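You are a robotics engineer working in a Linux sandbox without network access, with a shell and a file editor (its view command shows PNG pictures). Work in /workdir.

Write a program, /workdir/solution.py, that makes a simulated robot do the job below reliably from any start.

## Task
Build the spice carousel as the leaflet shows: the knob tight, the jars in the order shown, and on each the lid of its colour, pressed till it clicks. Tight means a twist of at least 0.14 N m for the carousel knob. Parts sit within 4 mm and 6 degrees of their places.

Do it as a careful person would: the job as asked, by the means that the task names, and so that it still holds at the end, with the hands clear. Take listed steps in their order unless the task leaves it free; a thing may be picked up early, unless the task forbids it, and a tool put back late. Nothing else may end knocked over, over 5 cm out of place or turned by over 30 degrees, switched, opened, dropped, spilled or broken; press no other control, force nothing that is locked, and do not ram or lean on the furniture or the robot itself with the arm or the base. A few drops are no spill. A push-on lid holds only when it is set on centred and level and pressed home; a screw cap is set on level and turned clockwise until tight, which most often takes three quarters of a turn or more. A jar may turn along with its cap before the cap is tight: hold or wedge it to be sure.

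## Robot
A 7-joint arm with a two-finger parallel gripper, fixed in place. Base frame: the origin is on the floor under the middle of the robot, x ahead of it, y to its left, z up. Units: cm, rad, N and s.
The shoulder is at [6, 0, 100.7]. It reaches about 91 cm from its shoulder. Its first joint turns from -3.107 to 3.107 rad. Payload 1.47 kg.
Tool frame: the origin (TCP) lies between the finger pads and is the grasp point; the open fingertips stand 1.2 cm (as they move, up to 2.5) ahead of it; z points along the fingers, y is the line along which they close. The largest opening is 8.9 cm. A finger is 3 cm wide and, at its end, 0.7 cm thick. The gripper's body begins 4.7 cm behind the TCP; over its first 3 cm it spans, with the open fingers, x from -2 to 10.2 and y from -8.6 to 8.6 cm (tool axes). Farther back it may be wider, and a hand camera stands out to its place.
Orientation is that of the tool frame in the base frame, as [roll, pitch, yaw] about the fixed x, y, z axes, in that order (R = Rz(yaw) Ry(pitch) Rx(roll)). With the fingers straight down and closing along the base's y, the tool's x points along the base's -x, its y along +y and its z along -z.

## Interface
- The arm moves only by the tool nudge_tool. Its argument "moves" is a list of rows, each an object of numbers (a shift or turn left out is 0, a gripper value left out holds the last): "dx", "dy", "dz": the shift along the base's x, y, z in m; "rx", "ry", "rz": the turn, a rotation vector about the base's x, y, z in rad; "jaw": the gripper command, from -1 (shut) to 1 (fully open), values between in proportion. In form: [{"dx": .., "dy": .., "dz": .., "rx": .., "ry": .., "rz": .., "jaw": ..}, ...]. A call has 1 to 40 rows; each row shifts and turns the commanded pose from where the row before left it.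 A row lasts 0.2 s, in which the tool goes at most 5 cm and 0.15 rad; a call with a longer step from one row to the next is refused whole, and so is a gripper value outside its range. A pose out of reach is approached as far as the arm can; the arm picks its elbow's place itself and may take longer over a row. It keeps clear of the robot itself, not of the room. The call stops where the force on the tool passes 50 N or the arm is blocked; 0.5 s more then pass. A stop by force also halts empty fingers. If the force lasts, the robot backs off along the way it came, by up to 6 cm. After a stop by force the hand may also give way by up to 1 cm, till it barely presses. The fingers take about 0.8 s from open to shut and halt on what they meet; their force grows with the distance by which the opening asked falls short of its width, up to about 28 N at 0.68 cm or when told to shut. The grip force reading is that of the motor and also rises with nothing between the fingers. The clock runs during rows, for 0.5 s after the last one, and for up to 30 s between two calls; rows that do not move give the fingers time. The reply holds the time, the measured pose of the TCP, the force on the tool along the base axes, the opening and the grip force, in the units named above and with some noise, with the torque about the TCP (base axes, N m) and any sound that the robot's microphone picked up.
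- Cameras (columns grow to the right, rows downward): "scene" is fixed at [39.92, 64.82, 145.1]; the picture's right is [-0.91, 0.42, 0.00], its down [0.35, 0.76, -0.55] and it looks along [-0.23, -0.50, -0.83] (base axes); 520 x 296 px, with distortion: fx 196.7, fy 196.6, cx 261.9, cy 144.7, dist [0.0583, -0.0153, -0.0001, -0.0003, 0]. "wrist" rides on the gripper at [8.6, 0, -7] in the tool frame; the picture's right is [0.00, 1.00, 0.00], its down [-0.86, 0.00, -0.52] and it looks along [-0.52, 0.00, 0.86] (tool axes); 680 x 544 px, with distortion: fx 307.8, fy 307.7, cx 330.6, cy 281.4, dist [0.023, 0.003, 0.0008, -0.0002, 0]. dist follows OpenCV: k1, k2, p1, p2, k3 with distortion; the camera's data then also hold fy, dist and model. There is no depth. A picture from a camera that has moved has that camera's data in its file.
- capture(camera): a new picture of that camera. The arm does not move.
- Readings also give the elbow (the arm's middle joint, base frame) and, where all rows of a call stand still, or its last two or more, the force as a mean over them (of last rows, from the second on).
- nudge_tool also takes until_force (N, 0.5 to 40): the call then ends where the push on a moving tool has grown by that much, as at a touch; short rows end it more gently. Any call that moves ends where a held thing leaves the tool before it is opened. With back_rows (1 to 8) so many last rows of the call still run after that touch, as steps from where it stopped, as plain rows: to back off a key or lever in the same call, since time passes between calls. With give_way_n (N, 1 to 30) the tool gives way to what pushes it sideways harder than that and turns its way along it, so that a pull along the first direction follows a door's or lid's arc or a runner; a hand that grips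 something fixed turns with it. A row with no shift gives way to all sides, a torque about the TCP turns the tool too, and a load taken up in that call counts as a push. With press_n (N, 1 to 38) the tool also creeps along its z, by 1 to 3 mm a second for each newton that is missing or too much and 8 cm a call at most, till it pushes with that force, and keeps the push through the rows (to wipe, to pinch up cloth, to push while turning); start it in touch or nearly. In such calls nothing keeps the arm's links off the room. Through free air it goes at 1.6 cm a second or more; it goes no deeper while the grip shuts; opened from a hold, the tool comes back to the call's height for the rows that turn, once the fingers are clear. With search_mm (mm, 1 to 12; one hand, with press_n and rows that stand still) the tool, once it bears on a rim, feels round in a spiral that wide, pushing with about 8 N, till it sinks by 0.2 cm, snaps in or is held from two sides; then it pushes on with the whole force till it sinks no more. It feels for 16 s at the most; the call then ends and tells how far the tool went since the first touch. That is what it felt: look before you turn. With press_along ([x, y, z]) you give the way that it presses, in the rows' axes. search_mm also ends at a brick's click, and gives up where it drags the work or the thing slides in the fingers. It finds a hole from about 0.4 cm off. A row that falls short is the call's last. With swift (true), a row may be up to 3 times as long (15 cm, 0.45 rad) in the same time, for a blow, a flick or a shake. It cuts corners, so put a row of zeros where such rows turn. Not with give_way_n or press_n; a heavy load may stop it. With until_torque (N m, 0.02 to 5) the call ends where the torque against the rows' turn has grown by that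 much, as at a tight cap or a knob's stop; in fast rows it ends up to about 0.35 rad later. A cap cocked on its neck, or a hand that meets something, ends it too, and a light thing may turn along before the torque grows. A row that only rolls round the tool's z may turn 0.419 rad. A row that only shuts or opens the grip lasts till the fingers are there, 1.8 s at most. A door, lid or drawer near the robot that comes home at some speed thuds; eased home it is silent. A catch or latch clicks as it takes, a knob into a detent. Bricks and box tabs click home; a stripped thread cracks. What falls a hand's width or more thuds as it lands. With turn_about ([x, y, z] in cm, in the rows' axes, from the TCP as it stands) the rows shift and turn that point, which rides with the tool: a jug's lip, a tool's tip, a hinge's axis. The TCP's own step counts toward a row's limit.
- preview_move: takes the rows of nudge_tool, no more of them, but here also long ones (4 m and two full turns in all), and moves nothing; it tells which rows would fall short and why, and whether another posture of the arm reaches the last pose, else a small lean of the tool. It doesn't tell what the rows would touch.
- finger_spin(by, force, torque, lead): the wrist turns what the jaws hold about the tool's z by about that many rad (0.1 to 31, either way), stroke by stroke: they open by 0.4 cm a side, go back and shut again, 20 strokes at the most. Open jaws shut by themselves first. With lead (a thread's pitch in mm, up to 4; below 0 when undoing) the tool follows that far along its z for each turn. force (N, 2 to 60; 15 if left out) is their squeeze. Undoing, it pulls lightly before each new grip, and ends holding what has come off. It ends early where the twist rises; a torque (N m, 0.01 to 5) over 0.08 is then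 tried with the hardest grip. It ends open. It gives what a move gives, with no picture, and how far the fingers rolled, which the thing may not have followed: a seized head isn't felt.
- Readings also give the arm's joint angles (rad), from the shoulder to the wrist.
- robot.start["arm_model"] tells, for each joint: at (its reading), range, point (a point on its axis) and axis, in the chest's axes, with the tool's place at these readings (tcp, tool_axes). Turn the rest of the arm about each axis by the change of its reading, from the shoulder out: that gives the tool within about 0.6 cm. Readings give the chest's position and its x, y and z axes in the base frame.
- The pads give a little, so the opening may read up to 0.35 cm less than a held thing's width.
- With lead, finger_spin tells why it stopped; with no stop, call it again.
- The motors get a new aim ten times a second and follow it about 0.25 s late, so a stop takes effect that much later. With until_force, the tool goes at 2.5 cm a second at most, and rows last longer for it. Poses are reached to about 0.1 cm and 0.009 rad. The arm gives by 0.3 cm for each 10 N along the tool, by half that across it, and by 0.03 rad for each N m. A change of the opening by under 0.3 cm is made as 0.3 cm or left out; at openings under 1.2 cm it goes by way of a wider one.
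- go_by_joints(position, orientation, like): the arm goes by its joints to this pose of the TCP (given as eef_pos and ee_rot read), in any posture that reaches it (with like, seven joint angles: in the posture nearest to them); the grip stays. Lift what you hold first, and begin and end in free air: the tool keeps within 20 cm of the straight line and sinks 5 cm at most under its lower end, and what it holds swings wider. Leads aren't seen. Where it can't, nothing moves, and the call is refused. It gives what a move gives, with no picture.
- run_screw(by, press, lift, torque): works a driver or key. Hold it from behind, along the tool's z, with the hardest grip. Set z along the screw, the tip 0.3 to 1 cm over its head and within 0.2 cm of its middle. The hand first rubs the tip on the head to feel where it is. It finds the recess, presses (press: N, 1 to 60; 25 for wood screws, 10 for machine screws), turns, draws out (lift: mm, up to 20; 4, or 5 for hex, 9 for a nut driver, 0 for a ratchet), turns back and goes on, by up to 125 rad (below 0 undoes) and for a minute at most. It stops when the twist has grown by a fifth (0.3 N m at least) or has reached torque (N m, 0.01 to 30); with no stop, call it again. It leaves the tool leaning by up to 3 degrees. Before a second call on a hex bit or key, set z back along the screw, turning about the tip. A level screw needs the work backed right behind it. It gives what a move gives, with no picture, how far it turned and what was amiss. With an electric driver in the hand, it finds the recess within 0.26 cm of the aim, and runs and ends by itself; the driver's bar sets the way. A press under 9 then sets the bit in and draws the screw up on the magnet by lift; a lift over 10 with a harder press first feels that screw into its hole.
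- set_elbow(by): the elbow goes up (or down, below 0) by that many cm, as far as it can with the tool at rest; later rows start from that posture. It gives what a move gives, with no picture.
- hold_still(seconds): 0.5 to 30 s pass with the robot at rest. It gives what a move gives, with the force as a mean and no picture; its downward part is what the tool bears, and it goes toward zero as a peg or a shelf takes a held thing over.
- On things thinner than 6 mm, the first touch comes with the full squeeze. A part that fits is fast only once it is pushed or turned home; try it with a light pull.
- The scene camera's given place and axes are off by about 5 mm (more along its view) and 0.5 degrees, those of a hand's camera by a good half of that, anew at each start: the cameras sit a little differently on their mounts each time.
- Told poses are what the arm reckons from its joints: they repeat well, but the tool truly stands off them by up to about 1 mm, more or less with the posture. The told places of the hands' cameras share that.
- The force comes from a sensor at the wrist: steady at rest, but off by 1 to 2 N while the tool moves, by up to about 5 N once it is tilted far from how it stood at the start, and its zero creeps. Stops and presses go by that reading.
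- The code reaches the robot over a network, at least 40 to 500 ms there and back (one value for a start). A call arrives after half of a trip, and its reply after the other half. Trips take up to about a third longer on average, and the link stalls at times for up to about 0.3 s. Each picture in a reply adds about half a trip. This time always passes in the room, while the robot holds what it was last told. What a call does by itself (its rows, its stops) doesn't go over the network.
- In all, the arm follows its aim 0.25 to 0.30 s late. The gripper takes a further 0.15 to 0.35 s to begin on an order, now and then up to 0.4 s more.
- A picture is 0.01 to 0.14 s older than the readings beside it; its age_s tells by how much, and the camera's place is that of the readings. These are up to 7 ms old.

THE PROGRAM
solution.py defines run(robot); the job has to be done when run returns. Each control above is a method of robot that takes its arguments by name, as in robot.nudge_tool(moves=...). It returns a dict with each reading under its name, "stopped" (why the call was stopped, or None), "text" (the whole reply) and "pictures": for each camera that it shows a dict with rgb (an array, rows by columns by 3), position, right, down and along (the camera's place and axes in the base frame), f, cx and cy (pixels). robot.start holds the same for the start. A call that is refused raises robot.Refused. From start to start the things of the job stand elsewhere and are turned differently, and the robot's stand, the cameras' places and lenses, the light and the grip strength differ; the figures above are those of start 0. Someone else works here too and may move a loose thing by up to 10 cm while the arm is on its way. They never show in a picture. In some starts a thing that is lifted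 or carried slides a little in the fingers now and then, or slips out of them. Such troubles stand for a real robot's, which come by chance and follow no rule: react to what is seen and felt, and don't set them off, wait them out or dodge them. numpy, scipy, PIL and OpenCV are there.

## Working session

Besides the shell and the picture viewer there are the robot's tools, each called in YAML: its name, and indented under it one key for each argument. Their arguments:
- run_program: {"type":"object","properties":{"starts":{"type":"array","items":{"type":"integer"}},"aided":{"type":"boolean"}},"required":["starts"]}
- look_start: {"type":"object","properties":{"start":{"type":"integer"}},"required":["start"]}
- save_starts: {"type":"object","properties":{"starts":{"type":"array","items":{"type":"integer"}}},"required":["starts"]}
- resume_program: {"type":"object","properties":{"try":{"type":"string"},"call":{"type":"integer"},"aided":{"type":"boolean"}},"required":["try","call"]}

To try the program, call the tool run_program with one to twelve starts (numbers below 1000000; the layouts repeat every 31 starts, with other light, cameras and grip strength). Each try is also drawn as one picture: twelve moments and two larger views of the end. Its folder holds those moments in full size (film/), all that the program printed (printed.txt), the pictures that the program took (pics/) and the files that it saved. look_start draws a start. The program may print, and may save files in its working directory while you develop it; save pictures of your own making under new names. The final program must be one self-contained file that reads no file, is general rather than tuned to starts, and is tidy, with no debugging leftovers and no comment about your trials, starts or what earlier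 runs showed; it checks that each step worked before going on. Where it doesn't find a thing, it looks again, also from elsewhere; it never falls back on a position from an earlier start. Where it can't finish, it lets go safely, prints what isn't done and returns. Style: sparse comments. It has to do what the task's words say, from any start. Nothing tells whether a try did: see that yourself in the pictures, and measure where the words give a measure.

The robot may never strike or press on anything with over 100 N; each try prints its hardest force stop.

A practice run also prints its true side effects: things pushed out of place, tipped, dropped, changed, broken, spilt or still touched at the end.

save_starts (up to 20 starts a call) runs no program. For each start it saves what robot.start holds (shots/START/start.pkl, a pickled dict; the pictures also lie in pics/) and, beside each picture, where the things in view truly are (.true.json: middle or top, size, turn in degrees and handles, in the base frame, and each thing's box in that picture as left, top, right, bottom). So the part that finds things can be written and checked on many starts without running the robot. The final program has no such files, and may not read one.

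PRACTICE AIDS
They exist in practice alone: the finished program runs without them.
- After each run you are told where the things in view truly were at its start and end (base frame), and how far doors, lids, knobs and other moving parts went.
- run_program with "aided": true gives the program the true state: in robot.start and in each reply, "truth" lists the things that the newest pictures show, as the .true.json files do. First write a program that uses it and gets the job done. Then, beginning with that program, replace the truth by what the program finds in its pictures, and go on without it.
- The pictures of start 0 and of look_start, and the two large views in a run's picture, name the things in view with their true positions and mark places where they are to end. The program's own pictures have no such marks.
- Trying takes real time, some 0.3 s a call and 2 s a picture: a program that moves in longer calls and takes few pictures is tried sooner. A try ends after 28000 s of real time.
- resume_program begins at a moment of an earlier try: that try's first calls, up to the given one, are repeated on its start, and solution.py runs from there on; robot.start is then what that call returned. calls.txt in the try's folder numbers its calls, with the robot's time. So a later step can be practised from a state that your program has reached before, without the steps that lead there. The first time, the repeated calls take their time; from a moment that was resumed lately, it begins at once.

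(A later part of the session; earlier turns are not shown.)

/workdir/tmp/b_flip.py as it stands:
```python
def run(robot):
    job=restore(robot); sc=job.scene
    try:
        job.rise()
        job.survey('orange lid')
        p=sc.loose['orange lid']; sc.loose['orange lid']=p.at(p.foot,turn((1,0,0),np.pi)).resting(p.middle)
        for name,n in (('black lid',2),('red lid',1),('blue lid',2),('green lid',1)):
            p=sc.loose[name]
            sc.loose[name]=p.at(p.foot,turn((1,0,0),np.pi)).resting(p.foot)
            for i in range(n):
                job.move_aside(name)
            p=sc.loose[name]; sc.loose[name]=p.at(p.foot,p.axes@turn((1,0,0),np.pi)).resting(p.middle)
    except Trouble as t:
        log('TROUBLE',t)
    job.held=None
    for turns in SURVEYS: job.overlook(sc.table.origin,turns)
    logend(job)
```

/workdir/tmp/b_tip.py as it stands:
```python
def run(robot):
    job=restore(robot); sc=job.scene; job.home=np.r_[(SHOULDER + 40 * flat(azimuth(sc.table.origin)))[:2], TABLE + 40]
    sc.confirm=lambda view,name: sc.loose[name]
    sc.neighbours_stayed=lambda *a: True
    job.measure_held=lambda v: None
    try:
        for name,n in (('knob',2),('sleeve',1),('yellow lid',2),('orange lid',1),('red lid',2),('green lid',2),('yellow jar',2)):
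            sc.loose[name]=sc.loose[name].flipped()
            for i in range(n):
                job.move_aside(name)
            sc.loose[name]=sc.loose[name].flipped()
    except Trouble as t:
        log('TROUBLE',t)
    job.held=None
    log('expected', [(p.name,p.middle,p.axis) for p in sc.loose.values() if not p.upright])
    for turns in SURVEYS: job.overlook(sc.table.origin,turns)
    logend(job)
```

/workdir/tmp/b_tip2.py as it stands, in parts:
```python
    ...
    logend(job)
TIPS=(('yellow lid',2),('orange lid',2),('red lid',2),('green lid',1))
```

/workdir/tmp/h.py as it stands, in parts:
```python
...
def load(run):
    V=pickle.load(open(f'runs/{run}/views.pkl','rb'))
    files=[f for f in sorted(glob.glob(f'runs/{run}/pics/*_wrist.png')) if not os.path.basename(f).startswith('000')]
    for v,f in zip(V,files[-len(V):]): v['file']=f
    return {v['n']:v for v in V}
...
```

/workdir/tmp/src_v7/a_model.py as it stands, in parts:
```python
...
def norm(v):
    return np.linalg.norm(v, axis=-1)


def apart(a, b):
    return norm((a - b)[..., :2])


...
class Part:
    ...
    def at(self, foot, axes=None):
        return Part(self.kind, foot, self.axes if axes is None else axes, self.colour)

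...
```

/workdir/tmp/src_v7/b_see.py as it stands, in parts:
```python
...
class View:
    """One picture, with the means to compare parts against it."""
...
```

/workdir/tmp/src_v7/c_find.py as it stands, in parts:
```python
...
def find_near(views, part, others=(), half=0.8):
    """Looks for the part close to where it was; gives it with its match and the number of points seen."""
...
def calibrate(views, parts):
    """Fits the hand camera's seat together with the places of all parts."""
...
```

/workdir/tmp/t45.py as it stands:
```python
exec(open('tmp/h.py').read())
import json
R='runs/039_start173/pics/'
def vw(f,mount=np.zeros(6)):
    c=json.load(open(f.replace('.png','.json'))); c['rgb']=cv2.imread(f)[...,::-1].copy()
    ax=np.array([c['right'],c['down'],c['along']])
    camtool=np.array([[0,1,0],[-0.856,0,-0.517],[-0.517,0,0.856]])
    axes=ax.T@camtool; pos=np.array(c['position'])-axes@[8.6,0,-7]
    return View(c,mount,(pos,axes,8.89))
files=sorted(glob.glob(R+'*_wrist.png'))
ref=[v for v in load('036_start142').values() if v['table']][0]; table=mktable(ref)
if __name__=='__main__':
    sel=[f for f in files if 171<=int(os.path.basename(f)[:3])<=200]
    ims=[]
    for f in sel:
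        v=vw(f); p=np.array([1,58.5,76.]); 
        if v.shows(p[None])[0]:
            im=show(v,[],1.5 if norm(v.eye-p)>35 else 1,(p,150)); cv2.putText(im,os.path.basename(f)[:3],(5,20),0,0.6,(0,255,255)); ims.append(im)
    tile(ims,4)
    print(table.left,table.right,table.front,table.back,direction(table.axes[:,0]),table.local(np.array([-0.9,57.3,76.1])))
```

```bash
cd /workdir && cat src/a_model.py
```

```text
"""Builds the spice carousel that the leaflet shows. Lengths are in cm, angles in rad."""
import contextlib
import functools

import cv2
import numpy as np
from scipy.optimize import linear_sum_assignment
from scipy.spatial.transform import Rotation

TABLE, TABLE_WIDTH = 74.0, 75.0
UP = np.array([0.0, 0.0, 1.0])
SHOULDER = np.array([6.0, 0.0, 100.7])
UPPER_ARM, FOREARM, WRIST_OFFSET, HAND_LENGTH = 29.77, 35.12, 7.6, 24.68
OPEN = 8.89
MAX_STRETCH, MAX_ROLL, MAX_BASE_DISTANCE, MAX_HUB_DISTANCE = 64.3, 2.7, 68.6, 83.0
HEADINGS = np.arange(48) * np.pi / 24
TILTS = np.arange(-14, 11) * 0.05
# Tilts from which a quarter turn of the hand leads to another tilt that clears the table.
TIPPING = (-1.12, -1.04, -0.96, 0.45, 0.53, 0.61)
# Beyond this tilt the forearm comes down near the parts.
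STEEP = 0.8
# Views of the table: the camera's heading from straight outward, the hand's tilt and its height.
SURVEYS = (
    ((-0.5, 0.0, 45), (-1.57, -0.15, 38), (np.pi, -0.25, 42), (1.57, -0.15, 38)),
    ((0.6, 0.0, 40), (2.4, -0.1, 32), (-2.4, -0.1, 32), (-0.9, 0.05, 34)),
)

# Every part is a body of revolution: (radius, height) corners from its foot up.
PROFILES = {
    'base': [(6.9, 0), (7.0, 0.2), (7.0, 1.5), (6.75, 1.8), (0.5, 1.8), (0.5, 13.5), (0.38, 13.5), (0.38, 14.7)],
    'turntable': [(9.1, 0), (9.1, 0.8), (1.4, 0.8), (1.4, 4.0)],
    'ring': [(9.1, 0), (9.1, 0.6), (1.3, 0.6), (1.3, 3.0)],
    'sleeve': [(1.2, 0), (1.2, 4.6)],
    'knob': [(1.05, 0), (1.05, 1.1), (1.8, 1.7), (1.8, 2.85), (1.55, 3.2)],
    'jar': [(1.95, 0), (2.1, 0.2), (2.1, 5.3), (1.7, 5.8), (1.66, 7.0)],
    'lid': [(2.1, 0), (2.1, 1.55), (2.0, 1.7)],
}
# Circles that show even where they are no part of the outline.
CREASES = {
    'turntable': [(0.57, 4.0), (1.4, 4.0)],
    'ring': [(0.57, 3.0), (1.3, 3.0)],
    'sleeve': [(0.57, 4.6), (1.2, 4.6)],
    'knob': [(0.4, 0), (1.05, 0)],
    'jar': [(1.66, 7.0), (1.7, 5.8), (2.1, 1.55)],
}
# The circles by which a part is first picked out from above.
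TOPS = {
    'base': [(6.92, 1.6)],
    'turntable': [(9.1, 0.6)],
    'ring': [(9.1, 0.5)],
    'sleeve': [(0.57, 4.6), (1.2, 4.6)],
    'knob': [(1.8, 2.3)],
    'jar': [(1.66, 7.0)],
    'lid': [(2.08, 1.5)],
}
LARGE = ('base', 'turntable', 'ring')
HOLE_RADIUS, HOLE_CIRCLE = 2.25, 5.9
# Height of each part's foot in the finished carousel.
SEATS = {'base': 0.0, 'turntable': 1.8, 'ring': 5.8, 'sleeve': 8.8, 'knob': 13.5, 'jar': 2.6, 'lid': 8.4}
# Height of the foot at which a part first meets its seat's rim, and at which it rests before being fastened.
ENTRIES = {'turntable': 14.7, 'ring': 14.7, 'sleeve': 14.7, 'knob': 14.7, 'jar': 6.4, 'lid': 9.6}
RESTS = {**SEATS, 'knob': 14.25, 'lid': 8.6}
# Radius at the grip, least height of the fingertips over the foot, and handiest tilt.
GRIPS = {
    'turntable': (1.4, 1.15, -0.55), 'ring': (1.3, 0.9, -0.45), 'sleeve': (1.2, 2.0, 0.0),
    'knob': (1.8, 1.4, 0.0), 'jar': (1.7, 5.85, 0.0), 'lid': (2.1, 0.3, 0.0),
}
# How much wider than a part the fingers open on the table and in the carousel.
WIDE, NARROW = 1.6, 0.7
# The most that the safety margins round the hand shrink by where no grip is found otherwise.
MAX_SLACK = 1.6
# A large part is drawn no farther than this over the table unless it would stay out of reach.
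MAX_SLIDE = 4.4
ATTEMPTS = 8
KNOB_TORQUE, KNOB_LEAD, KNOB_LEAST_TURN = 0.2, 1.25, 25
COLOURS = ('red', 'orange', 'yellow', 'green', 'blue', 'black')
SHADES = {
    'red': (1.3, 0.45, 0.43), 'orange': (1.7, 0.85, 0.4), 'yellow': (1.5, 1.17, 0.33), 'green': (0.5, 0.9, 0.5),
    'blue': (0.5, 0.72, 1.3), 'black': (0.4, 0.4, 0.4), 'bamboo': (1.5, 1.15, 0.72), 'steel': (1.0, 1.0, 1.0),
}
# Where a part's colour is read: radii and heights.
SWATCHES = {
    'base': ([3, 5], [1.8]), 'turntable': ([5.9], [0.8]), 'ring': ([2.8, 8.6], [0.6]), 'sleeve': ([0.2], [4.6]),
    'knob': ([0.5, 1.1], [3.2]), 'jar': ([2.1], [1.9, 2.4, 4.1, 4.6]), 'lid': ([0.6, 1.3], [1.7]),
}
SHEET_WIDTH, SHEET_HEIGHT, SHEET_LEAN = 42.0, 29.7, 0.455


class Trouble(Exception):
    """A step went wrong in a way that a fresh look and another attempt may mend."""


def turn(axis, angle):
    return Rotation.from_rotvec(np.multiply.outer(angle, np.asarray(axis, float))).as_matrix()


def flat(angle):
    return np.stack([np.cos(angle), np.sin(angle), np.zeros_like(angle)], -1)


def wrap(angle):
    return (angle + np.pi) % (2 * np.pi) - np.pi


def norm(v):
    return np.linalg.norm(v, axis=-1)


def apart(a, b):
    return norm((a - b)[..., :2])


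def direction(v):
    return np.arctan2(v[..., 1], v[..., 0])


def azimuth(p):
    return direction(p - SHOULDER)


def steps(half, step):
    count = int(round(half / step))
    return np.arange(-count, count + 1) * step


def grid(*axes):
    return np.stack(np.meshgrid(*axes, indexing='ij'), -1).reshape(-1, len(axes))


class Part:
    def __init__(self, kind, foot, axes=None, colour=None):
        self.kind, self.colour = kind, colour
        self.foot = np.array(foot, float)
        self.axes = np.eye(3) if axes is None else axes
        self.profile = np.array(PROFILES[kind], float)
        self.radius, self.height = self.profile.max(0)
        self.name = f'{colour} {kind}' if colour else kind
        self.axis = self.axes[:, 2]
        self.middle = self.foot + self.axis * self.height / 2
        self.upright, self.lying = bool(self.axis[2] > 0.7), bool(abs(self.axis[2]) <= 0.7)
        self.extent = np.hypot(self.radius, self.lying * self.height / 2)
        self.shade = colour or {'base': 'black', 'sleeve': 'steel' if self.lying else 'black'}.get(kind, 'bamboo')

    def at(self, foot, axes=None):
        return Part(self.kind, foot, self.axes if axes is None else axes, self.colour)

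    def moved(self, x, y, spin):
        """The part shifted level and turned about the vertical through its middle."""
        spin = turn(UP, spin)
        return self.at(self.middle + [x, y, 0] + spin @ (self.foot - self.middle), spin @ self.axes)

    def flipped(self):
        return self.at(self.foot + self.height * self.axis, self.axes * [1, -1, -1])

    def resting(self, spot):
        """The part at rest on this spot of the table, in the posture nearest to its present one."""
        axis = self.axis * ([1, 1, 0] if self.lying else UP)
        axes = Rotation.align_vectors([axis], [self.axis])[0].as_matrix() @ self.axes
        middle = np.r_[spot[:2], TABLE + (self.radius if self.lying else self.height / 2)]
        return self.at(middle - axes[:, 2] * self.height / 2, axes)

    def like(self, other):
        return norm(self.middle - other.middle) < 1 and self.axis @ other.axis > 0.9

    def local(self, points):
        return (points - self.foot) @ self.axes

    def holes(self):
        return self.foot + HOLE_CIRCLE * flat(np.arange(6) * np.pi / 3) @ self.axes.T

    def drums(self):
        """The part as a stack of cylinders (radius, bottom, top)."""
        return [(min(a[0], b[0]), a[1], b[1]) for a, b in zip(self.profile, self.profile[1:]) if b[1] > a[1]]

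    def columns(self):
        """Upright cylinders (place, radius, top) that stand in for the part as an obstacle."""
        if self.upright:
            return [(self.foot, radius, self.foot[2] + top) for radius, _, top in self.drums()]
        reach = max(self.height / 2 - self.radius / 2, 0)
        top = self.middle[2] + (self.radius if self.lying else self.height / 2)
        return [(self.middle + share * reach * self.axis, self.radius, top) for share in (-1, 0, 1)]

    def hides(self, points, eye):
        start = self.local(points)
        ray = self.local(eye) - start
        rise = np.where(np.abs(ray[:, 2]) < 1e-6, 1e-6, ray[:, 2])
        nearest = -(start[:, :2] * ray[:, :2]).sum(1) / np.maximum((ray[:, :2] ** 2).sum(1), 1e-9)
        hidden = np.zeros(len(points), bool)
        for radius, bottom, top in self.drums():
            ends = np.sort([(bottom + 0.03 - start[:, 2]) / rise, (top - 0.03 - start[:, 2]) / rise], 0).clip(0, 1)
            closest = start + ray * nearest.clip(*ends)[:, None]
            hidden |= (ends[1] > ends[0]) & (norm(closest[:, :2]) < radius - 0.04)
        return hidden

    def outline(self, eye):
        """Points and directions, in the part's own frame, of the edges that face the eye."""
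        eye = self.local(eye)
        chain = np.vstack([[0, 0], self.profile, [0, self.height]])
        runs = np.diff(chain, axis=0)
        normals = np.c_[runs[:, 1], -runs[:, 0]]
        points, directions = [], []

        def circle(radius, height, centre=0, between=None):
            angles = np.linspace(0, 2 * np.pi, int(24 + 12 * radius), endpoint=False)
            if between is not None:
                sight = np.c_[flat(angles) @ eye - radius, np.full(len(angles), eye[2] - height)]
                angles = angles[(sight @ between[0] > 0) != (sight @ between[1] > 0)]
            points.append(centre + radius * flat(angles) + height * UP)
            directions.append(flat(angles + np.pi / 2))

        creases = CREASES.get(self.kind, [])
        for radius, height in creases:
            circle(radius, height)
        if self.kind == 'ring':
            for angle in np.arange(6) * np.pi / 3:
                circle(HOLE_RADIUS, self.profile[1, 1], HOLE_CIRCLE * flat(angle))
        for i, (radius, height) in enumerate(self.profile):
            if (radius, height) not in creases and runs[i + 1] @ normals[i] < 0:
                circle(radius, height, between=normals[i:i + 2])
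            run, normal = runs[i + 1], normals[i + 1]
            if run[1] < 0.3:
                continue
            cosine = (radius - normal[1] / normal[0] * (eye[2] - height)) / max(norm(eye[:2]), 1e-6)
            if abs(cosine) < 0.9:
                for side in (-1, 1):
                    outward = flat(np.arctan2(eye[1], eye[0]) + side * np.arccos(cosine))
                    line = run[0] * outward + run[1] * UP
                    shares = np.linspace(0.15, 0.85, min(int(1 + 2 * norm(line)), 10))
                    points.append(radius * outward + height * UP + shares[:, None] * line)
                    directions.append(np.tile(line / norm(line), (len(shares), 1)))
        return np.vstack(points), np.vstack(directions)


def fingertip(width):
    """How far the fingertips stand ahead of the TCP at this opening."""
    return np.sqrt(5.5 ** 2 - (3.547 - (OPEN - width) / 2) ** 2) - 3.004


def hand_boxes(width):
    """Fingers and gripper body as (x, y, z) ranges in the tool frame."""
    tip, half = fingertip(width), width / 2
    finger = [((half, half + 0.8), (tip - 1.7, tip)),
              ((half, half + 1.35), (tip - 4.4, tip - 1.7)),
              ((0.6 * half, half + 2.5), (tip - 5.4, tip - 4.4)),
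              ((0.4 * half, half + 3.5), (tip - 6.1, tip - 5.4)),
              ((0, min(half + 4.6, 8.6)), (-8.0, tip - 6.1))]
    boxes = [((-1.5, 1.5), (side * y[0], side * y[1]), z) for side in (-1, 1) for y, z in finger]
    return boxes + [((-2.1, 2.1), (-5.2, 5.2), (-8.3, -4.7))]
```

```bash
cd /workdir && cat src/c_find.py
```

```text
def tint(rgb):
    """Colour without brightness, as two opponent numbers."""
    r, g, b = np.moveaxis(np.log(rgb + 0.15 * np.mean(rgb, -1, keepdims=True) + 1e-6), -1, 0)
    return np.stack([r - g, (r + g) / 2 - b], -1)


def colour_cost(rgb, name):
    """How unlike the named colour this one is; the grey of the table is (1, 1, 1)."""
    seen, known = tint(rgb), tint(np.array(SHADES[name]))
    cost = norm(seen / (norm(seen)[..., None] + 0.25) - known / (norm(known) + 0.25))
    darker = 0.65 - rgb.mean(-1)
    return cost + np.maximum({'black': -darker, 'steel': darker + 0.2}.get(name, 0), 0)


def find_discs(views):
    """The middle between the two bamboo discs, and how sure the less clear one is."""
    plane = plane_grid(np.array([45.0, 20.0, TABLE]), 75, 0.45)
    warmth = seen = 0
    for view in views:
        image, _, valid = view.on_plane(plane)
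        warmth = warmth + valid * (tint(image)[..., 1] - np.median(tint(view.image)[..., 1]) > 0.25)
        seen = seen + valid
    warmth = cv2.blur(warmth / (seen + 0.1), (27, 27))
    scores = circle_map(views, plane, TOPS['turntable']) * np.minimum(2.5 * warmth, 1)
    discs = np.array(peaks(scores, plane, 2, 17))
    sure = np.array([scores[apart(plane, disc) < 0.1].max() for disc in discs])
    return (discs.mean(0) if sure[1] > 0.2 else discs[0]), sure


class Table:
    """The free area of the table top: a wall on its left, a low cabinet on its right, the leaflet behind."""

    def __init__(self, views, middle):
        step = 0.2
        offsets = steps(64, step)
        laid = [view.on_plane(plane_grid(middle, 64, step)) for view in views]
        lengthwise, crosswise = np.abs(offsets + 5) < 22, np.abs(offsets) < 25

        def turned(image, angle):
            centre = (len(image) - 1) / 2
            spin = cv2.getRotationMatrix2D((centre, centre), np.degrees(angle), 1)
            return cv2.warpAffine(image, spin, image.shape[:2])

        def crossing(field, angle):
            return turned(field, angle) @ np.array([np.cos(2 * angle), np.sin(2 * angle)], np.float32)

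        def straightness(angle):
            edges = crossing(joint, angle)
            return (edges[:, lengthwise].mean(1).clip(max=0) ** 4).sum() + (edges[crosswise].mean(0).clip(0) ** 4).sum()

        joint = sum(field for _, field, _ in laid)
        angle = max(azimuth(middle) + steps(0.75, 0.008), key=straightness)
        self.origin, self.axes, self.slack = middle, turn(UP, angle), 0.0

        # Only a line that lies on the table top is in the same place in every view.
        sides = []
        for _, field, valid in laid:
            seen = turned(valid, angle)[:, lengthwise].mean(1)
            line = -crossing(field, angle)[:, lengthwise].mean(1) / (seen + 0.1)
            sides.append(np.where(seen > 0.35, np.convolve(line, [0.2] * 5, 'same'), np.inf))
        sides = np.sort(sides, 0)
        sides = np.where(np.isfinite(sides[1]), sides[0], 0)
        pairs = grid(offsets, offsets)
        possible = (np.abs(pairs[:, 0] - pairs[:, 1] - TABLE_WIDTH) < 0.7) & (np.abs(pairs).min(1) > 22)
        self.left, self.right = pairs[((grid(sides, sides).clip(0) ** 0.5).sum(1) * possible).argmax()]
        edges = crossing(joint, angle)
        self.front = offsets[(edges[crosswise].mean(0) * (offsets < -12) * (offsets > -48)).argmax()]

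        weight = sum(valid for _, _, valid in laid) + 1e-3
        light = turned(sum(image.min(2) * valid for image, _, valid in laid) / weight, angle)
        light = np.log(light + 0.1)
        rise = np.clip(np.roll(light, -3, 1) - np.roll(light, 3, 1), 0, 0.3) * edges.clip(0, 1)
        rise = cv2.blur(cv2.dilate(rise, np.ones((1, 5))), (3, int(SHEET_WIDTH / step)))
        rise[:, offsets < 0] = rise[(offsets > self.left) | (offsets < self.right)] = 0
        column = rise.max(0).argmax()
        self.back, self.sheet = offsets[column], 0
        plane = self.sheet_plane(step, 64)[np.abs(offsets) < SHEET_HEIGHT / 2, ::-1]
        borders = sum(view.on_plane(plane)[1][..., 0].mean(0).clip(0) for view in views)
        borders, reach = np.convolve(borders, np.hanning(9), 'same'), round(SHEET_WIDTH / 2 / step)
        self.sheet = offsets[(np.roll(borders, reach) * np.roll(borders, -reach) * rise[:, column]).argmax()]

    def local(self, points):
        return (points - self.origin) @ self.axes

    def room(self, points):
        """How far inside the free area these points lie."""
        ahead, aside, _ = np.moveaxis(self.local(points), -1, 0)
        sheet = np.maximum(self.back - ahead, np.abs(aside - self.sheet) - SHEET_WIDTH / 2)
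        return np.min([self.left - aside, aside - self.right, ahead - self.front, self.back + 18 - ahead, sheet], 0)

    def clearance(self, points):
        ahead, aside, height = np.moveaxis(self.local(points), -1, 0)
        sheet = np.max([(self.back - ahead) * np.cos(SHEET_LEAN) + height * np.sin(SHEET_LEAN),
                        np.abs(aside - self.sheet) - SHEET_WIDTH / 2,
                        height - SHEET_HEIGHT * np.cos(SHEET_LEAN)], 0)
        cabinet = np.maximum(aside - self.right + 1.5, height - 12)
        return np.min([self.left - aside, cabinet, sheet - 0.9], 0)

    def sheet_plane(self, step, half):
        upward = self.axes @ [np.sin(SHEET_LEAN), 0, np.cos(SHEET_LEAN)]
        middle = self.origin + self.axes @ [self.back, self.sheet, 0] + upward * SHEET_HEIGHT / 2
        return plane_grid(middle, half, step, -self.axes[:, 1], upward)


def table_grey(view, table):
    if view.grey is None:
        spots = table.origin + grid(steps(40, 2), steps(45, 2), [0]) @ table.axes.T
        spots = spots[(table.room(spots) > 1) & view.shows(spots)]
        colours = sample(view.smooth, view.project(spots)) if len(spots) > 20 else view.smooth.reshape(-1, 3)
        warmth = tint(colours)[:, 1]
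        view.grey = np.median(colours[warmth < np.percentile(warmth, 20) + 0.15], 0)
    return view.grey


def colour_of(views, part, table, others):
    """The colour of a jar's label, the sleeve's bore or any other part's top, against the grey of the table."""
    around = flat(np.linspace(0, 2 * np.pi, 36, endpoint=False))
    radii, heights = SWATCHES[part.kind]
    spots = np.vstack([radius * around + height * UP for radius, height in grid(radii, heights)])
    outward = spots * [1, 1, 0] / part.radius if part.kind == 'jar' else np.tile(UP, (len(spots), 1))
    spots, outward, colours = part.foot + spots @ part.axes.T, outward @ part.axes.T, []
    if not part.upright and part.kind != 'jar':
        spots, outward = part.middle + 0.6 * around, UP
    others = [other for other in others if other.name != part.name]
    for view in views:
        sight = view.eye - spots
        shown = ((outward * sight).sum(1) / norm(sight) > 0.2) & view.shows(spots, others)
        colours.append(sample(view.smooth, view.project(spots[shown])) / table_grey(view, table))
    colours = np.vstack(colours)
    if len(colours) < 8:
        return None
    return np.median(colours[np.argsort(colours.min(1))[:len(colours) * 2 // 3]], 0)


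def off_colour(rgb, part):
    return 0.3 if rgb is None else colour_cost(rgb, part.shade)


def read_order(views, table):
    """The colours on the leaflet's view from above, clockwise, or None if it cannot be read."""
    plane = table.sheet_plane(0.08, SHEET_WIDTH / 2 + 1)
    right, upward = (d / norm(d) for d in (plane[0, 1] - plane[0, 0], plane[1, 0] - plane[0, 0]))
    angles = -np.arange(60) * np.pi / 30
    around = np.cos(angles)[:, None] * right + np.sin(angles)[:, None] * upward
    readings = []
    for view in views:
        scores = sum(circle_map([view], plane, [(radius, 0)]) for radius in (3.45, 3.55)) / 2
        for middle in peaks(scores, plane, 3, 2):
            if not view.shows(middle + 3.2 * around).all():
                continue
            paper = np.median(sample(view.smooth, view.project(middle + 4.0 * around)), 0)
            colours = sample(view.smooth, view.project(middle + 2.25 * around)) / paper
            costs = np.stack([colour_cost(colours, name) for name in COLOURS], 1)
            costs = sum(np.roll(costs, shift, 0) for shift in (-1, 0, 1)) / 3
            for phase in range(10):
                dots, names = linear_sum_assignment(costs[phase::10])
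                order = [COLOURS[name] for name in names]
                readings.append((costs[phase::10][dots, names].mean(), order))
    cost, order = min(readings, default=(1, None))
    return order if cost < 0.2 else None


def find_near(views, part, others=(), half=0.8):
    """Looks for the part close to where it was; gives it with its match and the number of points seen."""
    shifts = grid(*[steps(half, max(0.06, half / 14))] * 2, [0])
    swing = np.pi / 6 if part.kind == 'ring' else 0.2 * part.lying
    for _ in range(2 if swing else 1):
        part = part.at(part.foot + shifts[best_pose(views, part, part.foot + shifts, part.axes, others)])
        if swing:
            turned = [part.moved(0, 0, spin) for spin in steps(swing, 0.015)]
            feet, axes = np.array([p.foot for p in turned]), np.array([p.axes for p in turned])
            part = turned[best_pose(views, part, feet, axes, others)]
    part = part.moved(*fit(views, lambda x: [part.moved(*x)], (0.5, 0.5, 0.1 if swing else 1e-4), others))
    return (part, *match(views, part, others))


def find_standing(views, table, wanted, known):
    """Finds those of the wanted parts that stand on the table clear of the known ones."""
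    plane = plane_grid(table.origin - 5 * table.axes[:, 0], 58, 0.16)
    room, found = table.room(plane), []
    for kinds in (LARGE, ('jar',), ('lid', 'knob', 'sleeve')):
        group, spots, others = [part for part in wanted if part.kind in kinds], [], known + found
        for kind in sorted({part.kind for part in group}):
            scores = circle_map(views, plane, TOPS[kind])
            radius = Part(kind, UP).radius
            scores[room < radius - 3] = -1
            for other in others:
                scores[apart(plane, other.foot) < other.radius + radius - 0.8] = -1
            for foot in peaks(scores, plane, sum(part.kind == kind for part in group) + (2 if radius > 5 else 7), 2):
                part, score, count = find_near(views, Part(kind, foot), others, 0.3)
                if count > 20 and score > 0.17:
                    spots.append((part, score, colour_of(views, part, table, others)))
        if not spots:
            continue
        merit = np.array([[(score - 0.6 * off_colour(rgb, sought) + 0.1).clip(0) * (part.kind == sought.kind)
                           for sought in group] for part, score, rgb in spots])
        left, rows = merit.copy(), []
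        while left.max() > 0.15:
            row, column = np.unravel_index(left.argmax(), left.shape)
            rows.append(row)
            part = spots[row][0]
            left[[apart(part.foot, spot.foot) < part.radius + spot.radius - 0.8 for spot, _, _ in spots]] = 0
            left[:, column] = 0
        for row, column in zip(*linear_sum_assignment(-merit[rows])):
            part = spots[rows[row]][0]
            if merit[rows[row], column] > 0:
                found.append(group[column].at(part.foot, part.axes))
    return found


def strange_spots(views, table, shade, known, count):
    """Places on the table that have this shade and that the known parts do not account for."""
    plane = plane_grid(table.origin, 58, 0.5)
    total = weight = 0
    for view in views:
        rays = (view.eye - plane) / (view.eye[2] - TABLE)
        ground = plane - 1.5 * rays
        valid = (table.room(plane) > 0) & (table.room(ground) > -1) & (apart(plane, SHOULDER) < 92)
        for height in (5, 10, 15, 20, 25):
            valid &= table.clearance(ground + height * rays) > 1
        valid[valid] = view.shows(ground[valid], known)
        valid = cv2.erode(valid.astype(np.float32), np.ones((3, 3)))
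        rgb = sample(view.smooth, view.project(ground)) / table_grey(view, table)
        light = rgb.mean(-1) * cv2.blur(valid, (25, 25)) / (cv2.blur(rgb.mean(-1) * valid, (25, 25)) + 1e-4)
        like = {'black': 0.75 - light, 'steel': light - 1.15}.get(shade, 0.5 - colour_cost(rgb, shade)).clip(0, 0.6)
        total, weight = total + cv2.blur(valid * like, (5, 5)), weight + cv2.blur(valid, (5, 5))
    if DEBUG is not None: DEBUG.append(total / (weight + 0.5))  #DEV
    return peaks(total / (weight + 0.5), plane, count, 3.5)


def postures(views, part, spot, others):
    """The best fits of the part near this spot, standing and lying on its side."""
    turns = [turn(UP, angle) @ turn((0, 1, 0), np.pi / 2) for angle in HEADINGS]
    shifts, lying = grid(*[steps(2, 0.2)] * 2, [0]), []
    for axes in turns:
        guess = part.at(spot, axes).resting(spot)
        guess = guess.at(guess.foot + shifts[best_pose(views, guess, guess.foot + shifts, guess.axes, others)])
        lying.append((match(views, guess, others)[0], guess))
    guesses = [(guess, 0.4) for _, guess in sorted(lying, key=lambda option: -option[0])[:3]]
    standing = (part.at(spot, np.eye(3)) if part.lying else part).resting(spot)
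    guesses += [(standing, 2)] + [(standing.flipped(), 2)] * (part.kind == 'knob')
    return [find_near(views, guess, others, half) for guess, half in guesses]


def wrong_way_round(views, part, others):
    """Whether a lid faces the other way: its open end shows a light rim about a dark hollow."""
    circles = np.multiply.outer([1.4, 1.92], flat(HEADINGS)) @ part.axes.T
    others, evidence = [other for other in others if other.name != part.name], 0
    for view in views:
        side = np.sign((view.eye - part.middle) @ part.axis)
        face = part.middle + side * part.axis * part.height / 2
        shown = view.shows(face + circles[0], others) & view.shows(face + circles[1], others)
        if side * (view.eye - face) @ part.axis > 0.25 * norm(view.eye - face) and shown.sum() > 16:
            hollow, rim = np.log(sample(view.smooth, view.project(face + circles[:, shown])).mean(-1) + 0.01).mean(1)
            evidence += side * (rim - hollow - 0.5)
            if part.kind == 'lid' and (rim - hollow > 0.25 or not part.upright): log('  face', part.name, side, rim - hollow)  #DEV
    return part.kind == 'lid' and evidence > 0


def find_fallen(views, table, part, known, hints, refuted):
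    """Finds a small part that may have fallen over, most likely near the first hint; None if it is not seen."""
    options = []
    shade = 'steel' if part.kind == 'sleeve' else part.shade
    for spot in hints + strange_spots(views, table, shade, known, 6 if shade in ('black', 'steel') else 3):
        fits = []
        for guess, score, count in postures(views, part, spot, known):
            free = all(apart(guess.middle, other.middle) > other.radius + 0.8 for other in known)
            if free and count > 20 and score > 0.2:
                score -= 0.1 * sum(guess.like(old) for old in refuted)
                off = off_colour(colour_of(views, guess, table, known), guess)
                fits.append(((score - 0.15) * count * (1 + 0.2 * guess.upright), score - 0.6 * off, guess))
                log('  option', guess.name, guess.middle, guess.axis, score, count, off)  #DEV
        if fits:
            _, merit, guess = max(fits, key=lambda option: option[0])
            options.append((merit - 0.003 * (apart(guess.middle, hints[0]) if hints else 0), guess))
    merit, best = max(options, key=lambda option: option[0], default=(0, None))
    if merit < 0.07:
        return None
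    return best.flipped() if wrong_way_round(views, best, known) else best


def calibrate(views, parts):
    """Fits the hand camera's seat together with the places of all parts."""
    def build(x):
        for view in views:
            view.remount(x[:6])
        return [part.at(part.foot + [*x[7 + 2 * i:9 + 2 * i], 0], turn(UP, x[6] * (part.kind == 'ring')) @ part.axes)
                for i, part in enumerate(parts)]
    x = fit(views, build, [0.3] * 3 + [0.006] * 3 + [0.05] + [0.4] * 2 * len(parts), reaches=(5, 3.5, 2.5, 1.5, 1.5))
    return x[:6], build(x)
DEBUG=None  #DEV
```

```bash
cd /workdir && sed -n '/^class Scene/,/def spare/p' solution.py; sed -n '/^class Job/,/def rise/p' solution.py
```

```text
class Scene:
    """What is known of the table, of the loose parts on it and of the carousel."""

    def __init__(self, table, order):
        self.table, self.order = table, order
        self.loose, self.built, self.dropped, self.refuted, self.bumps = {}, {}, {}, [], []
        self.first_hole = 0
        names = [(kind, None) for kind in ('turntable', 'ring', 'sleeve', 'knob')]
        names += [(kind, colour) for kind in ('jar', 'lid') for colour in order]
        self.needed = {part.name: part for part in (Part(kind, UP, colour=colour) for kind, colour in names)}

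    def parts(self, *without):
        return [part for part in (*self.built.values(), *self.loose.values()) if part.name not in without]

    def seat(self, part):
        """Where this part's foot belongs."""
        spot = self.built['base'].foot
        if part.kind == 'lid':
            spot = self.built[f'{part.colour} jar'].foot
        elif part.kind == 'jar':
            spot = self.hole(part.colour, self.first_hole)
        return np.r_[spot[:2], TABLE + SEATS[part.kind]]

    def hole(self, colour, first):
        return self.built['ring'].holes()[(first - self.order.index(colour)) % 6]

    def mismatch(self, views, part):
        return off_colour(colour_of(views, part, self.table, self.parts()), part)

    def take_stock(self, views, again=True):
        """Finds the carousel and all loose parts; on a later look, those not seen where they were may have fallen."""
        if len(self.built) > 1:
            self.find_carousel(views, 12)
        else:
            base = find_standing(views, self.table, [Part('base', UP)], [])
            if not base:
                raise Trouble('the base was not found')
            self.built = {'base': base[0]}
        wanted = [part for name, part in self.needed.items() if name not in self.built]
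        found = {part.name: part for part in find_standing(views, self.table, wanted, [*self.built.values()])}
        before, self.loose = self.loose, {name: part for name, part in found.items() if part.radius > 5 or not again}
        for name, part in found.items():
            if part.radius < 5 and name in before and norm(part.middle - before[name].middle) < 0.7:
                self.loose[name] = before[name].resting(part.middle)
        for part in wanted:
            if again and part.radius < 5 and part.name not in self.loose:
                hints = [known[part.name].middle for known in (self.dropped, before, found) if part.name in known]
                fallen = find_fallen(views, self.table, before.get(part.name, part), self.parts(), hints, self.refuted)
                if fallen:
                    self.loose[part.name] = fallen

    def carousel_at(self, x):
        """The built parts after a shift and a turn of the whole; further numbers shift single jars in their holes."""
        centre, spin, parts = self.built['base'].foot, turn(UP, x[2]), []
        for part in self.built.values():
            foot = centre + [x[0], x[1], 0] + spin @ (part.foot - centre)
            if part.colour and len(x) > 3:
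                foot[:2] += x[3:].reshape(-1, 2)[COLOURS.index(part.colour)]
            parts.append(part.at(foot, spin @ part.axes))
        return parts

    def find_carousel(self, views, half=0.6, extra=()):
        """Measures the carousel anew, within this distance of where it was."""
        guide = start = self.built.get('ring') or self.built.get('turntable') or self.built['base']
        others = [*self.loose.values(), *extra] if half < 2 else []
        if half > 2:
            plane = plane_grid(guide.foot, half + 10, 0.16)
            scores = circle_map(views, plane, TOPS[guide.kind]) * (apart(plane, guide.foot) < half)
            start = guide.at(peaks(scores, plane, 1, 1)[0])
        stack = [part.at(part.foot + start.foot - guide.foot) for part in self.built.values()]
        found = find_near(views, start, others + stack, min(half, 0.6))[0]
        x = np.r_[(found.foot - guide.foot)[:2], direction((found.axes @ guide.axes.T)[:, 0])]
        if half > 2:
            x = max(x + np.arange(6)[:, None] * UP * np.pi / 3, key=lambda y: self.likeness(views, self.carousel_at(y)))
        before, self.built = self.built, {part.name: part for part in self.carousel_at(x)}
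        for name, part in self.built.items():
            if part.colour:
                self.built[name] = part.at(self.seat(part))
        y = fit(views, self.carousel_at, [0.3, 0.3, 0.05] + [0.05] * 12, others)
        self.built = {part.name: part for part in self.carousel_at(y)}
        score, count = match(views, self.built[guide.name], others + [*self.built.values()])
        if score < 0.2 or count < 25:
            self.built = before
            raise Trouble('the carousel is not where it was')

    def likeness(self, views, stack):
        """How well the pictures bear out the jars and lids of this carousel."""
        return sum(match(views, part, stack)[0] - 0.4 * off_colour(colour_of(views, part, self.table, stack), part)
                   for part in stack if part.colour)

    def confirm(self, view, name):
        """Measures a loose part anew from close by."""
        part, score, count = find_near([view], self.loose[name], self.parts())
        strict = part.upright and not any(part.like(old) for old in self.refuted)
        if score < (0.37 if strict or self.mismatch([view], part) > 0.5 else 0.22) or count < 12:
            self.refuted.append(self.loose.pop(name))
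            raise Trouble(f'the {name} is not where it was')
        if wrong_way_round([view], part, self.parts()):
            self.loose[name] = part.flipped()
            raise Trouble(f'the {name} lies the other way round')
        self.loose[name] = part
        return part

    def neighbours_stayed(self, view, part):
        for other in self.loose.values():
            if other.name != part.name and apart(other.middle, part.middle) < other.extent + 18:
                if len(view.edges(other, self.parts())[0]) > 0.6 * len(other.outline(view.eye)[0]):
                    if find_near([view], other, self.parts(), 0.4)[1] < 0.17:
                        return False
        return True

    def find_seated(self, views, name):
        """The named part if it shows in its place in the carousel, fastened or not."""
        part = self.built.get(name, self.needed[name])
        seat = self.seat(part)
        part, score, count = find_near(views, part.at(seat), self.parts(), 0.25)
        off = apart(part.foot, seat)
        likely = part.kind in ('jar', 'sleeve') or score > 0.6 * self.mismatch(views, part) + 0.3 * off
        return part if likely and score > 0.22 and count > 20 and off < 0.4 else None

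    def spare(self, part):
class Job:
    def __init__(self, robot):
        self.robot, self.arm = robot, Arm(robot)
        self.random = np.random.default_rng(0)
        self.mount = np.zeros(6)
        self.scene = self.home = self.held = self.source = self.source_grip = None
        self.gap = self.rest_tilt = self.knob_turn = self.leeway = 0.0
        self.fastened, self.done, self.rechecked, self.taken = set(), set(), set(), []

    # Looking

    def look(self):
        picture = self.robot.capture(camera='wrist')['pictures']['wrist']
        return View(picture, self.mount, (self.arm.position, self.arm.axes, self.arm.width))

    def overlook(self, middle, turns):
        """Pictures of the whole table from above its middle, with the camera looking these ways."""
        way, views = azimuth(middle), []
        for swing, tilt, height in turns:
            position = SHOULDER + min(apart(middle, SHOULDER) - 14, 52) * flat(way) - 6 * flat(way + swing)
            position[2] = TABLE + height
            self.travel(position, way + swing, tilt, OPEN)
            views.append(self.look())
        return views

    def find_workplace(self):
        """The middle between the two bamboo discs."""
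        arm, start = self.arm, self.robot.start['pictures']
        views = [View(start['scene']), View(start['wrist'], hand=(arm.position, arm.axes, arm.width))]
        middle, sure = find_discs(views)
        if sure[0] < 0.2:
            middle = SHOULDER + 60 * flat(0.3)
        for swing in (-1.6, -0.6, 0.6, 1.6):
            self.home = np.r_[(SHOULDER + 40 * flat(azimuth(middle)))[:2], TABLE + 40]
            arm.follow([(self.home, arm.heading + azimuth(self.home) - azimuth(arm.position), 0.0)], OPEN)
            self.travel(self.home, azimuth(middle) + swing, 0.0)
            views += [self.look(), View(self.robot.capture(camera='scene')['pictures']['scene'])]
            middle, sure = find_discs(views)
            if sure[1] > 0.35:
                break
        return middle

    def get_bearings(self):
        """Finds the table, reads the leaflet, and finds all parts while fitting the camera's seat to them."""
        middle, views = self.find_workplace(), []
        for turns in SURVEYS:
            views += self.overlook(middle, turns)
            large = find_standing(views, Table(views, middle), [Part(kind, UP) for kind in LARGE], [])
            if len(large) < 3:
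                continue
            self.mount, _ = calibrate(views, large)
            table = Table(views, middle)
            order = read_order(views, table)
            if order:
                scene = self.scene = Scene(table, order)
                scene.take_stock(views, again=False)
                self.mount, parts = calibrate(views, scene.parts())
                for part in parts:
                    (scene.built if part.kind == 'base' else scene.loose)[part.name] = part
                    table.right = min(table.right, table.local(part.foot)[1] - 1.5)
                return
        raise Trouble('the large parts or the leaflet were not found')

    def survey(self, name):
        """Looks over the table for everything, and from more sides if the named part does not show."""
        scene, views = self.scene, []
        for turns in SURVEYS:
            views += self.overlook(scene.table.origin, turns)
            seated = scene.find_seated(views, name)
            if seated and seated.radius > 5:
                scene.built.setdefault(name, seated)
            elif not seated and name not in self.fastened:
                scene.built.pop(name, None)
            scene.take_stock(views)
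            if name not in scene.built and name not in scene.loose:
                seated = scene.find_seated(views, name)
                if seated:
                    scene.built[name] = seated
            if name in scene.built or (name in scene.loose and scene.loose[name].upright):
                return

    def in_hand(self):
        """The held part as it stands in the room."""
        part = self.held
        return part.at(self.arm.position + self.arm.axes @ part.foot, self.arm.axes @ part.axes)

    def measure_held(self, view):
        """Finds how the held part sits between the fingers."""
        arm, part, others = self.arm, self.held, self.scene.parts()
        pivot = np.array([0, 0, fingertip(arm.width) - 0.7])

        def shifted(x):
            pitch = turn((0, 1, 0), x[..., 2])
            return pivot + x[..., [0, 3, 1]] + pitch @ (part.foot - pivot), pitch @ part.axes

        def build(x):
            foot, axes = shifted(x)
            return [part.at(arm.position + arm.axes @ foot, arm.axes @ axes @ turn(UP, x[4]))]

        spread = [0.3, 0.3, 0.05, 0.1, 0.1 if part.kind == 'ring' else 1e-4]
        x = fit([view], build, spread, others, (7, 4, 2.5, 1.5))
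        options = [(0.25, np.zeros(5)), (match([view], build(x)[0], others)[0], x)]
        for pitch in (0, -0.6, 0.6):
            for along in steps(1.2, 0.3):
                trials = grid(along + steps(0.1, 0.1), steps(1.2, 0.1), pitch + steps(0.3, 0.05), [-0.15, 0, 0.15], [0])
                feet, axes = shifted(trials)
                best = best_pose([view], self.in_hand(), arm.position + feet @ arm.axes.T, arm.axes @ axes, others)
                x = fit([view], build, spread, others, start=trials[best])
                options.append((0.82 * match([view], build(x)[0], others)[0], x))
            score, x = max(options, key=lambda option: option[0] - 0.06 * norm(option[1][:3] * [1, 1, 3]))
            if score > 0.35:
                break
        foot, axes = shifted(x)
        self.held = part.at(foot, axes @ turn(UP, x[4]))

    # Moving

    def cruise(self, position):
        """This position at the height at which fingers and load pass over everything."""
        load = fingertip(self.arm.width) + 0.8
        if self.held:
            load = norm(self.held.foot) + (0.3 if self.in_hand().upright else 2.5)
        return np.r_[position[:2], TABLE + load + (18.2 if self.scene and 'knob' in self.scene.built else 16.2)]

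    def roomy(self, position):
        """The nearest position at which the hand can turn freely."""
        if self.scene is None:
            return position
        table = self.scene.table
        ahead, aside, height = table.local(position)
        return table.origin + table.axes @ [min(ahead, table.back - 5), min(aside, table.left - 16), height]

    def straighten(self):
        """Brings the elbow up and the shoulder back if they have swung round."""
        self.arm.raise_elbow()
        if abs(self.arm.joints[2]) > 1.3:
            self.cross(self.home, azimuth(self.home) + np.pi, 0.0)
            self.arm.untwist()

    def travel(self, goal, heading, tilt, opening=None):
        if not self.held:
            self.straighten()
        self.cross(goal, heading, tilt, opening)
        if abs(tilt) > STEEP:
            self.arm.raise_elbow()

    def cross(self, goal, heading, tilt, opening=None):
        """Goes up, across with the hand hanging fairly straight, and down to the goal."""
        arm = self.arm
        leave, arrive = (np.r_[p[:2], max(p[2], self.cruise(p)[2])] for p in (arm.aim[0], goal))
        before, after = np.clip([arm.tilt, tilt], -0.7, 0.5)
        stops = [(leave, arm.heading, arm.tilt), (leave, arm.heading, before)] * int(leave[2] > arm.aim[0][2] + 0.3)
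        for point, way, lean in ((leave, arm.heading, before), (arrive, heading, after)):
            inner = self.roomy(point)
            if apart(inner, point) > 1:
                spare = roll(inner, way, lean)
                stops.append((inner, way + spare - np.clip(spare, -MAX_ROLL, MAX_ROLL), lean))
        stops += [(arrive, heading, after), (arrive, heading, tilt), (goal, heading, tilt)]
        if not arm.follow(stops, opening):
            self.check_hold()
            raise Trouble(f'the arm was stopped on its way: {arm.stopped}')

    def rise(self):
```

```bash
cd /workdir && cat > tmp/t50.py <<'E'
exec(open('tmp/t45.py').read().split("files=")[0])
res={}
for d in sorted(glob.glob('runs/*_start*')):
    s=int(d.split('start')[1])
    fs=sorted(glob.glob(d+'/pics/*_wrist.png'))
    if len(fs)<60: continue
    so=[];br=[]
    for f in fs[8::12]:
        rgb=cv2.imread(f).astype(np.float32); m=np.median(rgb); sm=cv2.GaussianBlur(rgb/m,(0,0),0.7)
        so.append(1.5*np.median(norm(np.diff(sm,axis=0)))); br.append(m)
    n=len(open(d+'/calls.txt').readlines())
    res[s]=(np.median(so),np.median(br),n,d)
for s,v in sorted(res.items(),key=lambda kv:-kv[1][0])[:25]: print(s,'%.4f %.0f'%v[:2],*v[2:])
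print(len(res),np.percentile([v[0] for v in res.values()],[10,50,90]))
E
python tmp/t50.py; nproc
```

```text
180 0.0520 48 457 runs/041_start180
2 0.0439 52 279 runs/023_start2
131 0.0427 67 282 runs/037_start131
144 0.0420 63 313 runs/037_start144
187 0.0395 64 276 runs/041_start187
159 0.0395 63 288 runs/038_start159
158 0.0391 69 275 runs/038_start158
148 0.0386 69 293 runs/037_start148
124 0.0386 73 275 runs/035_start124
118 0.0386 62 282 runs/033_start118
135 0.0383 70 295 runs/036_start135
57 0.0372 70 282 runs/024_start57
170 0.0359 68 320 runs/039_start170
53 0.0338 76 318 runs/025_start53
10 0.0337 68 281 runs/019_start10
147 0.0337 73 302 runs/037_start147
139 0.0336 70 287 runs/036_start139
128 0.0334 71 288 runs/035_start128
140 0.0332 74 284 runs/036_start140
102 0.0330 62 266 runs/028_start102
120 0.0325 72 288 runs/035_start120
153 0.0323 72 291 runs/038_start153
166 0.0320 76 291 runs/039_start166
110 0.0319 63 293 runs/033_start110
117 0.0315 64 383 runs/033_start117
136 [0.01 0.02 0.03]
2
```

```bash
cd /workdir && cat > tmp/t51.py <<'E'
exec(open('tmp/t45.py').read().split("files=")[0])
R='runs/041_start180/pics/'
P={'sleeve':(44.8,18.1),'red jar':(59,23.9),'yellow jar':(47.4,29.3),'green jar':(43,47.5),'orange jar':(57.6,30.8),'blue jar':(56.6,39.5),'black jar':(51.2,47),'knob':(48.4,8),
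 'red lid':(57.9,-6.3),'yellow lid':(54.7,-13),'green lid':(57.2,1.1),'orange lid':(55.4,9.8),'blue lid':(49.2,.2)}
def mk(n):
    w=n.split(); return Part(w[-1],[*P[n],74],colour=w[0] if len(w)>1 else None)
cases=[('082','sleeve'),('084','sleeve'),('120','knob'),('122','knob'),('162','red jar'),('164','red jar'),('191','black jar'),('194','black jar'),('220','blue jar'),('299','orange jar'),('301','orange jar'),('344','green jar'),('369','yellow jar'),('371','yellow jar'),('397','red lid'),('399','red lid')]
def vw2(f,filt,mount=np.zeros(6)):
    c=json.load(open(f.replace('.png','.json'))); c['rgb']=filt(cv2.imread(f)[...,::-1].copy())
    ax=np.array([c['right'],c['down'],c['along']])
    camtool=np.array([[0,1,0],[-0.856,0,-0.517],[-0.517,0,0.856]])
    axes=ax.T@camtool; pos=np.array(c['position'])-axes@[8.6,0,-7]
    return View(c,mount,(pos,axes,6))
def bil(k,s):
    def f(rgb):
        rgb=rgb.astype(np.float32); g=np.median(norm(np.diff(rgb,axis=0)))
        return cv2.bilateralFilter(rgb,-1,k*g,s)
    return f
filters={'none':lambda x:x,'g0.8':lambda x:cv2.GaussianBlur(x.astype(np.float32),(0,0),0.8),'g1.2':lambda x:cv2.GaussianBlur(x.astype(np.float32),(0,0),1.2),'b2,1.5':bil(2,1.5),'b3,1.5':bil(3,1.5),'b2,2':bil(2,2),'b3,2':bil(3,2)}
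if __name__=='__main__':
  vs=[vw2(R+f+'_wrist.png',filters['none']) for f in ('011','013','016','018')]
  mount,_=calibrate(vs,[mk(n) for n in P]); print(mount)
  rng=np.random.default_rng(0)
  for name,filt in filters.items():
    row=[];fl=[];so=[];err=[]
    t=time.time()
    for f,n in cases:
        v=vw2(R+f+'_wrist.png',filt,mount); so.append(v.softness)
        p,s,c=find_near([v],mk(n),[mk(m) for m in P if m!=n and m not in [k for _,k in cases[:cases.index((f,n))]]]); row.append(s); err.append(apart(p.foot,mk(n).foot))
        for sh in ([0,4.5,0],[4.5,0,0],[-4.5,0,0],[0,-4.5,0]):
            q=mk(n); q=q.at(q.foot+sh); _,s,c=find_near([v],q,[])
            if c>20: fl.append(s)
    print(name,'soft %.3f'%np.median(so),np.array(row),'false',np.percentile(fl,[50,90,100]),'err',np.round(np.mean(err),3),np.round(np.max(err),3))
E
python tmp/t51.py
```

```text
[ 0.03  0.02 -0.3  -0.    0.    0.  ]
none soft 0.049 [0.37 0.37 0.61 0.37 0.42 0.35 0.4  0.37 0.37 0.06 0.12 0.37 0.41 0.36 0.55 0.46] false [0.05 0.11 0.22] err 0.209 0.771
g0.8 soft 0.029 [0.41 0.41 0.71 0.46 0.47 0.4  0.45 0.44 0.42 0.07 0.15 0.42 0.49 0.43 0.64 0.54] false [0.08 0.13 0.27] err 0.21 0.754
g1.2 soft 0.021 [0.44 0.43 0.77 0.53 0.5  0.43 0.5  0.48 0.46 0.09 0.18 0.46 0.54 0.49 0.69 0.59] false [0.07 0.15 0.31] err 0.217 0.762
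b2,1.5 soft 0.032 [0.4  0.4  0.69 0.43 0.45 0.38 0.43 0.4  0.4  0.06 0.13 0.4  0.45 0.4  0.61 0.5 ] false [0.06 0.12 0.25] err 0.207 0.73
b3,1.5 soft 0.029 [0.4  0.4  0.71 0.44 0.46 0.39 0.44 0.41 0.4  0.06 0.14 0.4  0.46 0.41 0.62 0.51] false [0.07 0.12 0.26] err 0.206 0.72
b2,2 soft 0.026 [0.4  0.4  0.73 0.46 0.46 0.39 0.44 0.41 0.41 0.06 0.14 0.41 0.46 0.41 0.63 0.51] false [0.07 0.13 0.27] err 0.207 0.728
b3,2 soft 0.021 [0.41 0.42 0.75 0.47 0.47 0.4  0.45 0.42 0.42 0.07 0.16 0.42 0.48 0.42 0.64 0.53] false [0.08 0.13 0.28] err 0.206 0.719
```

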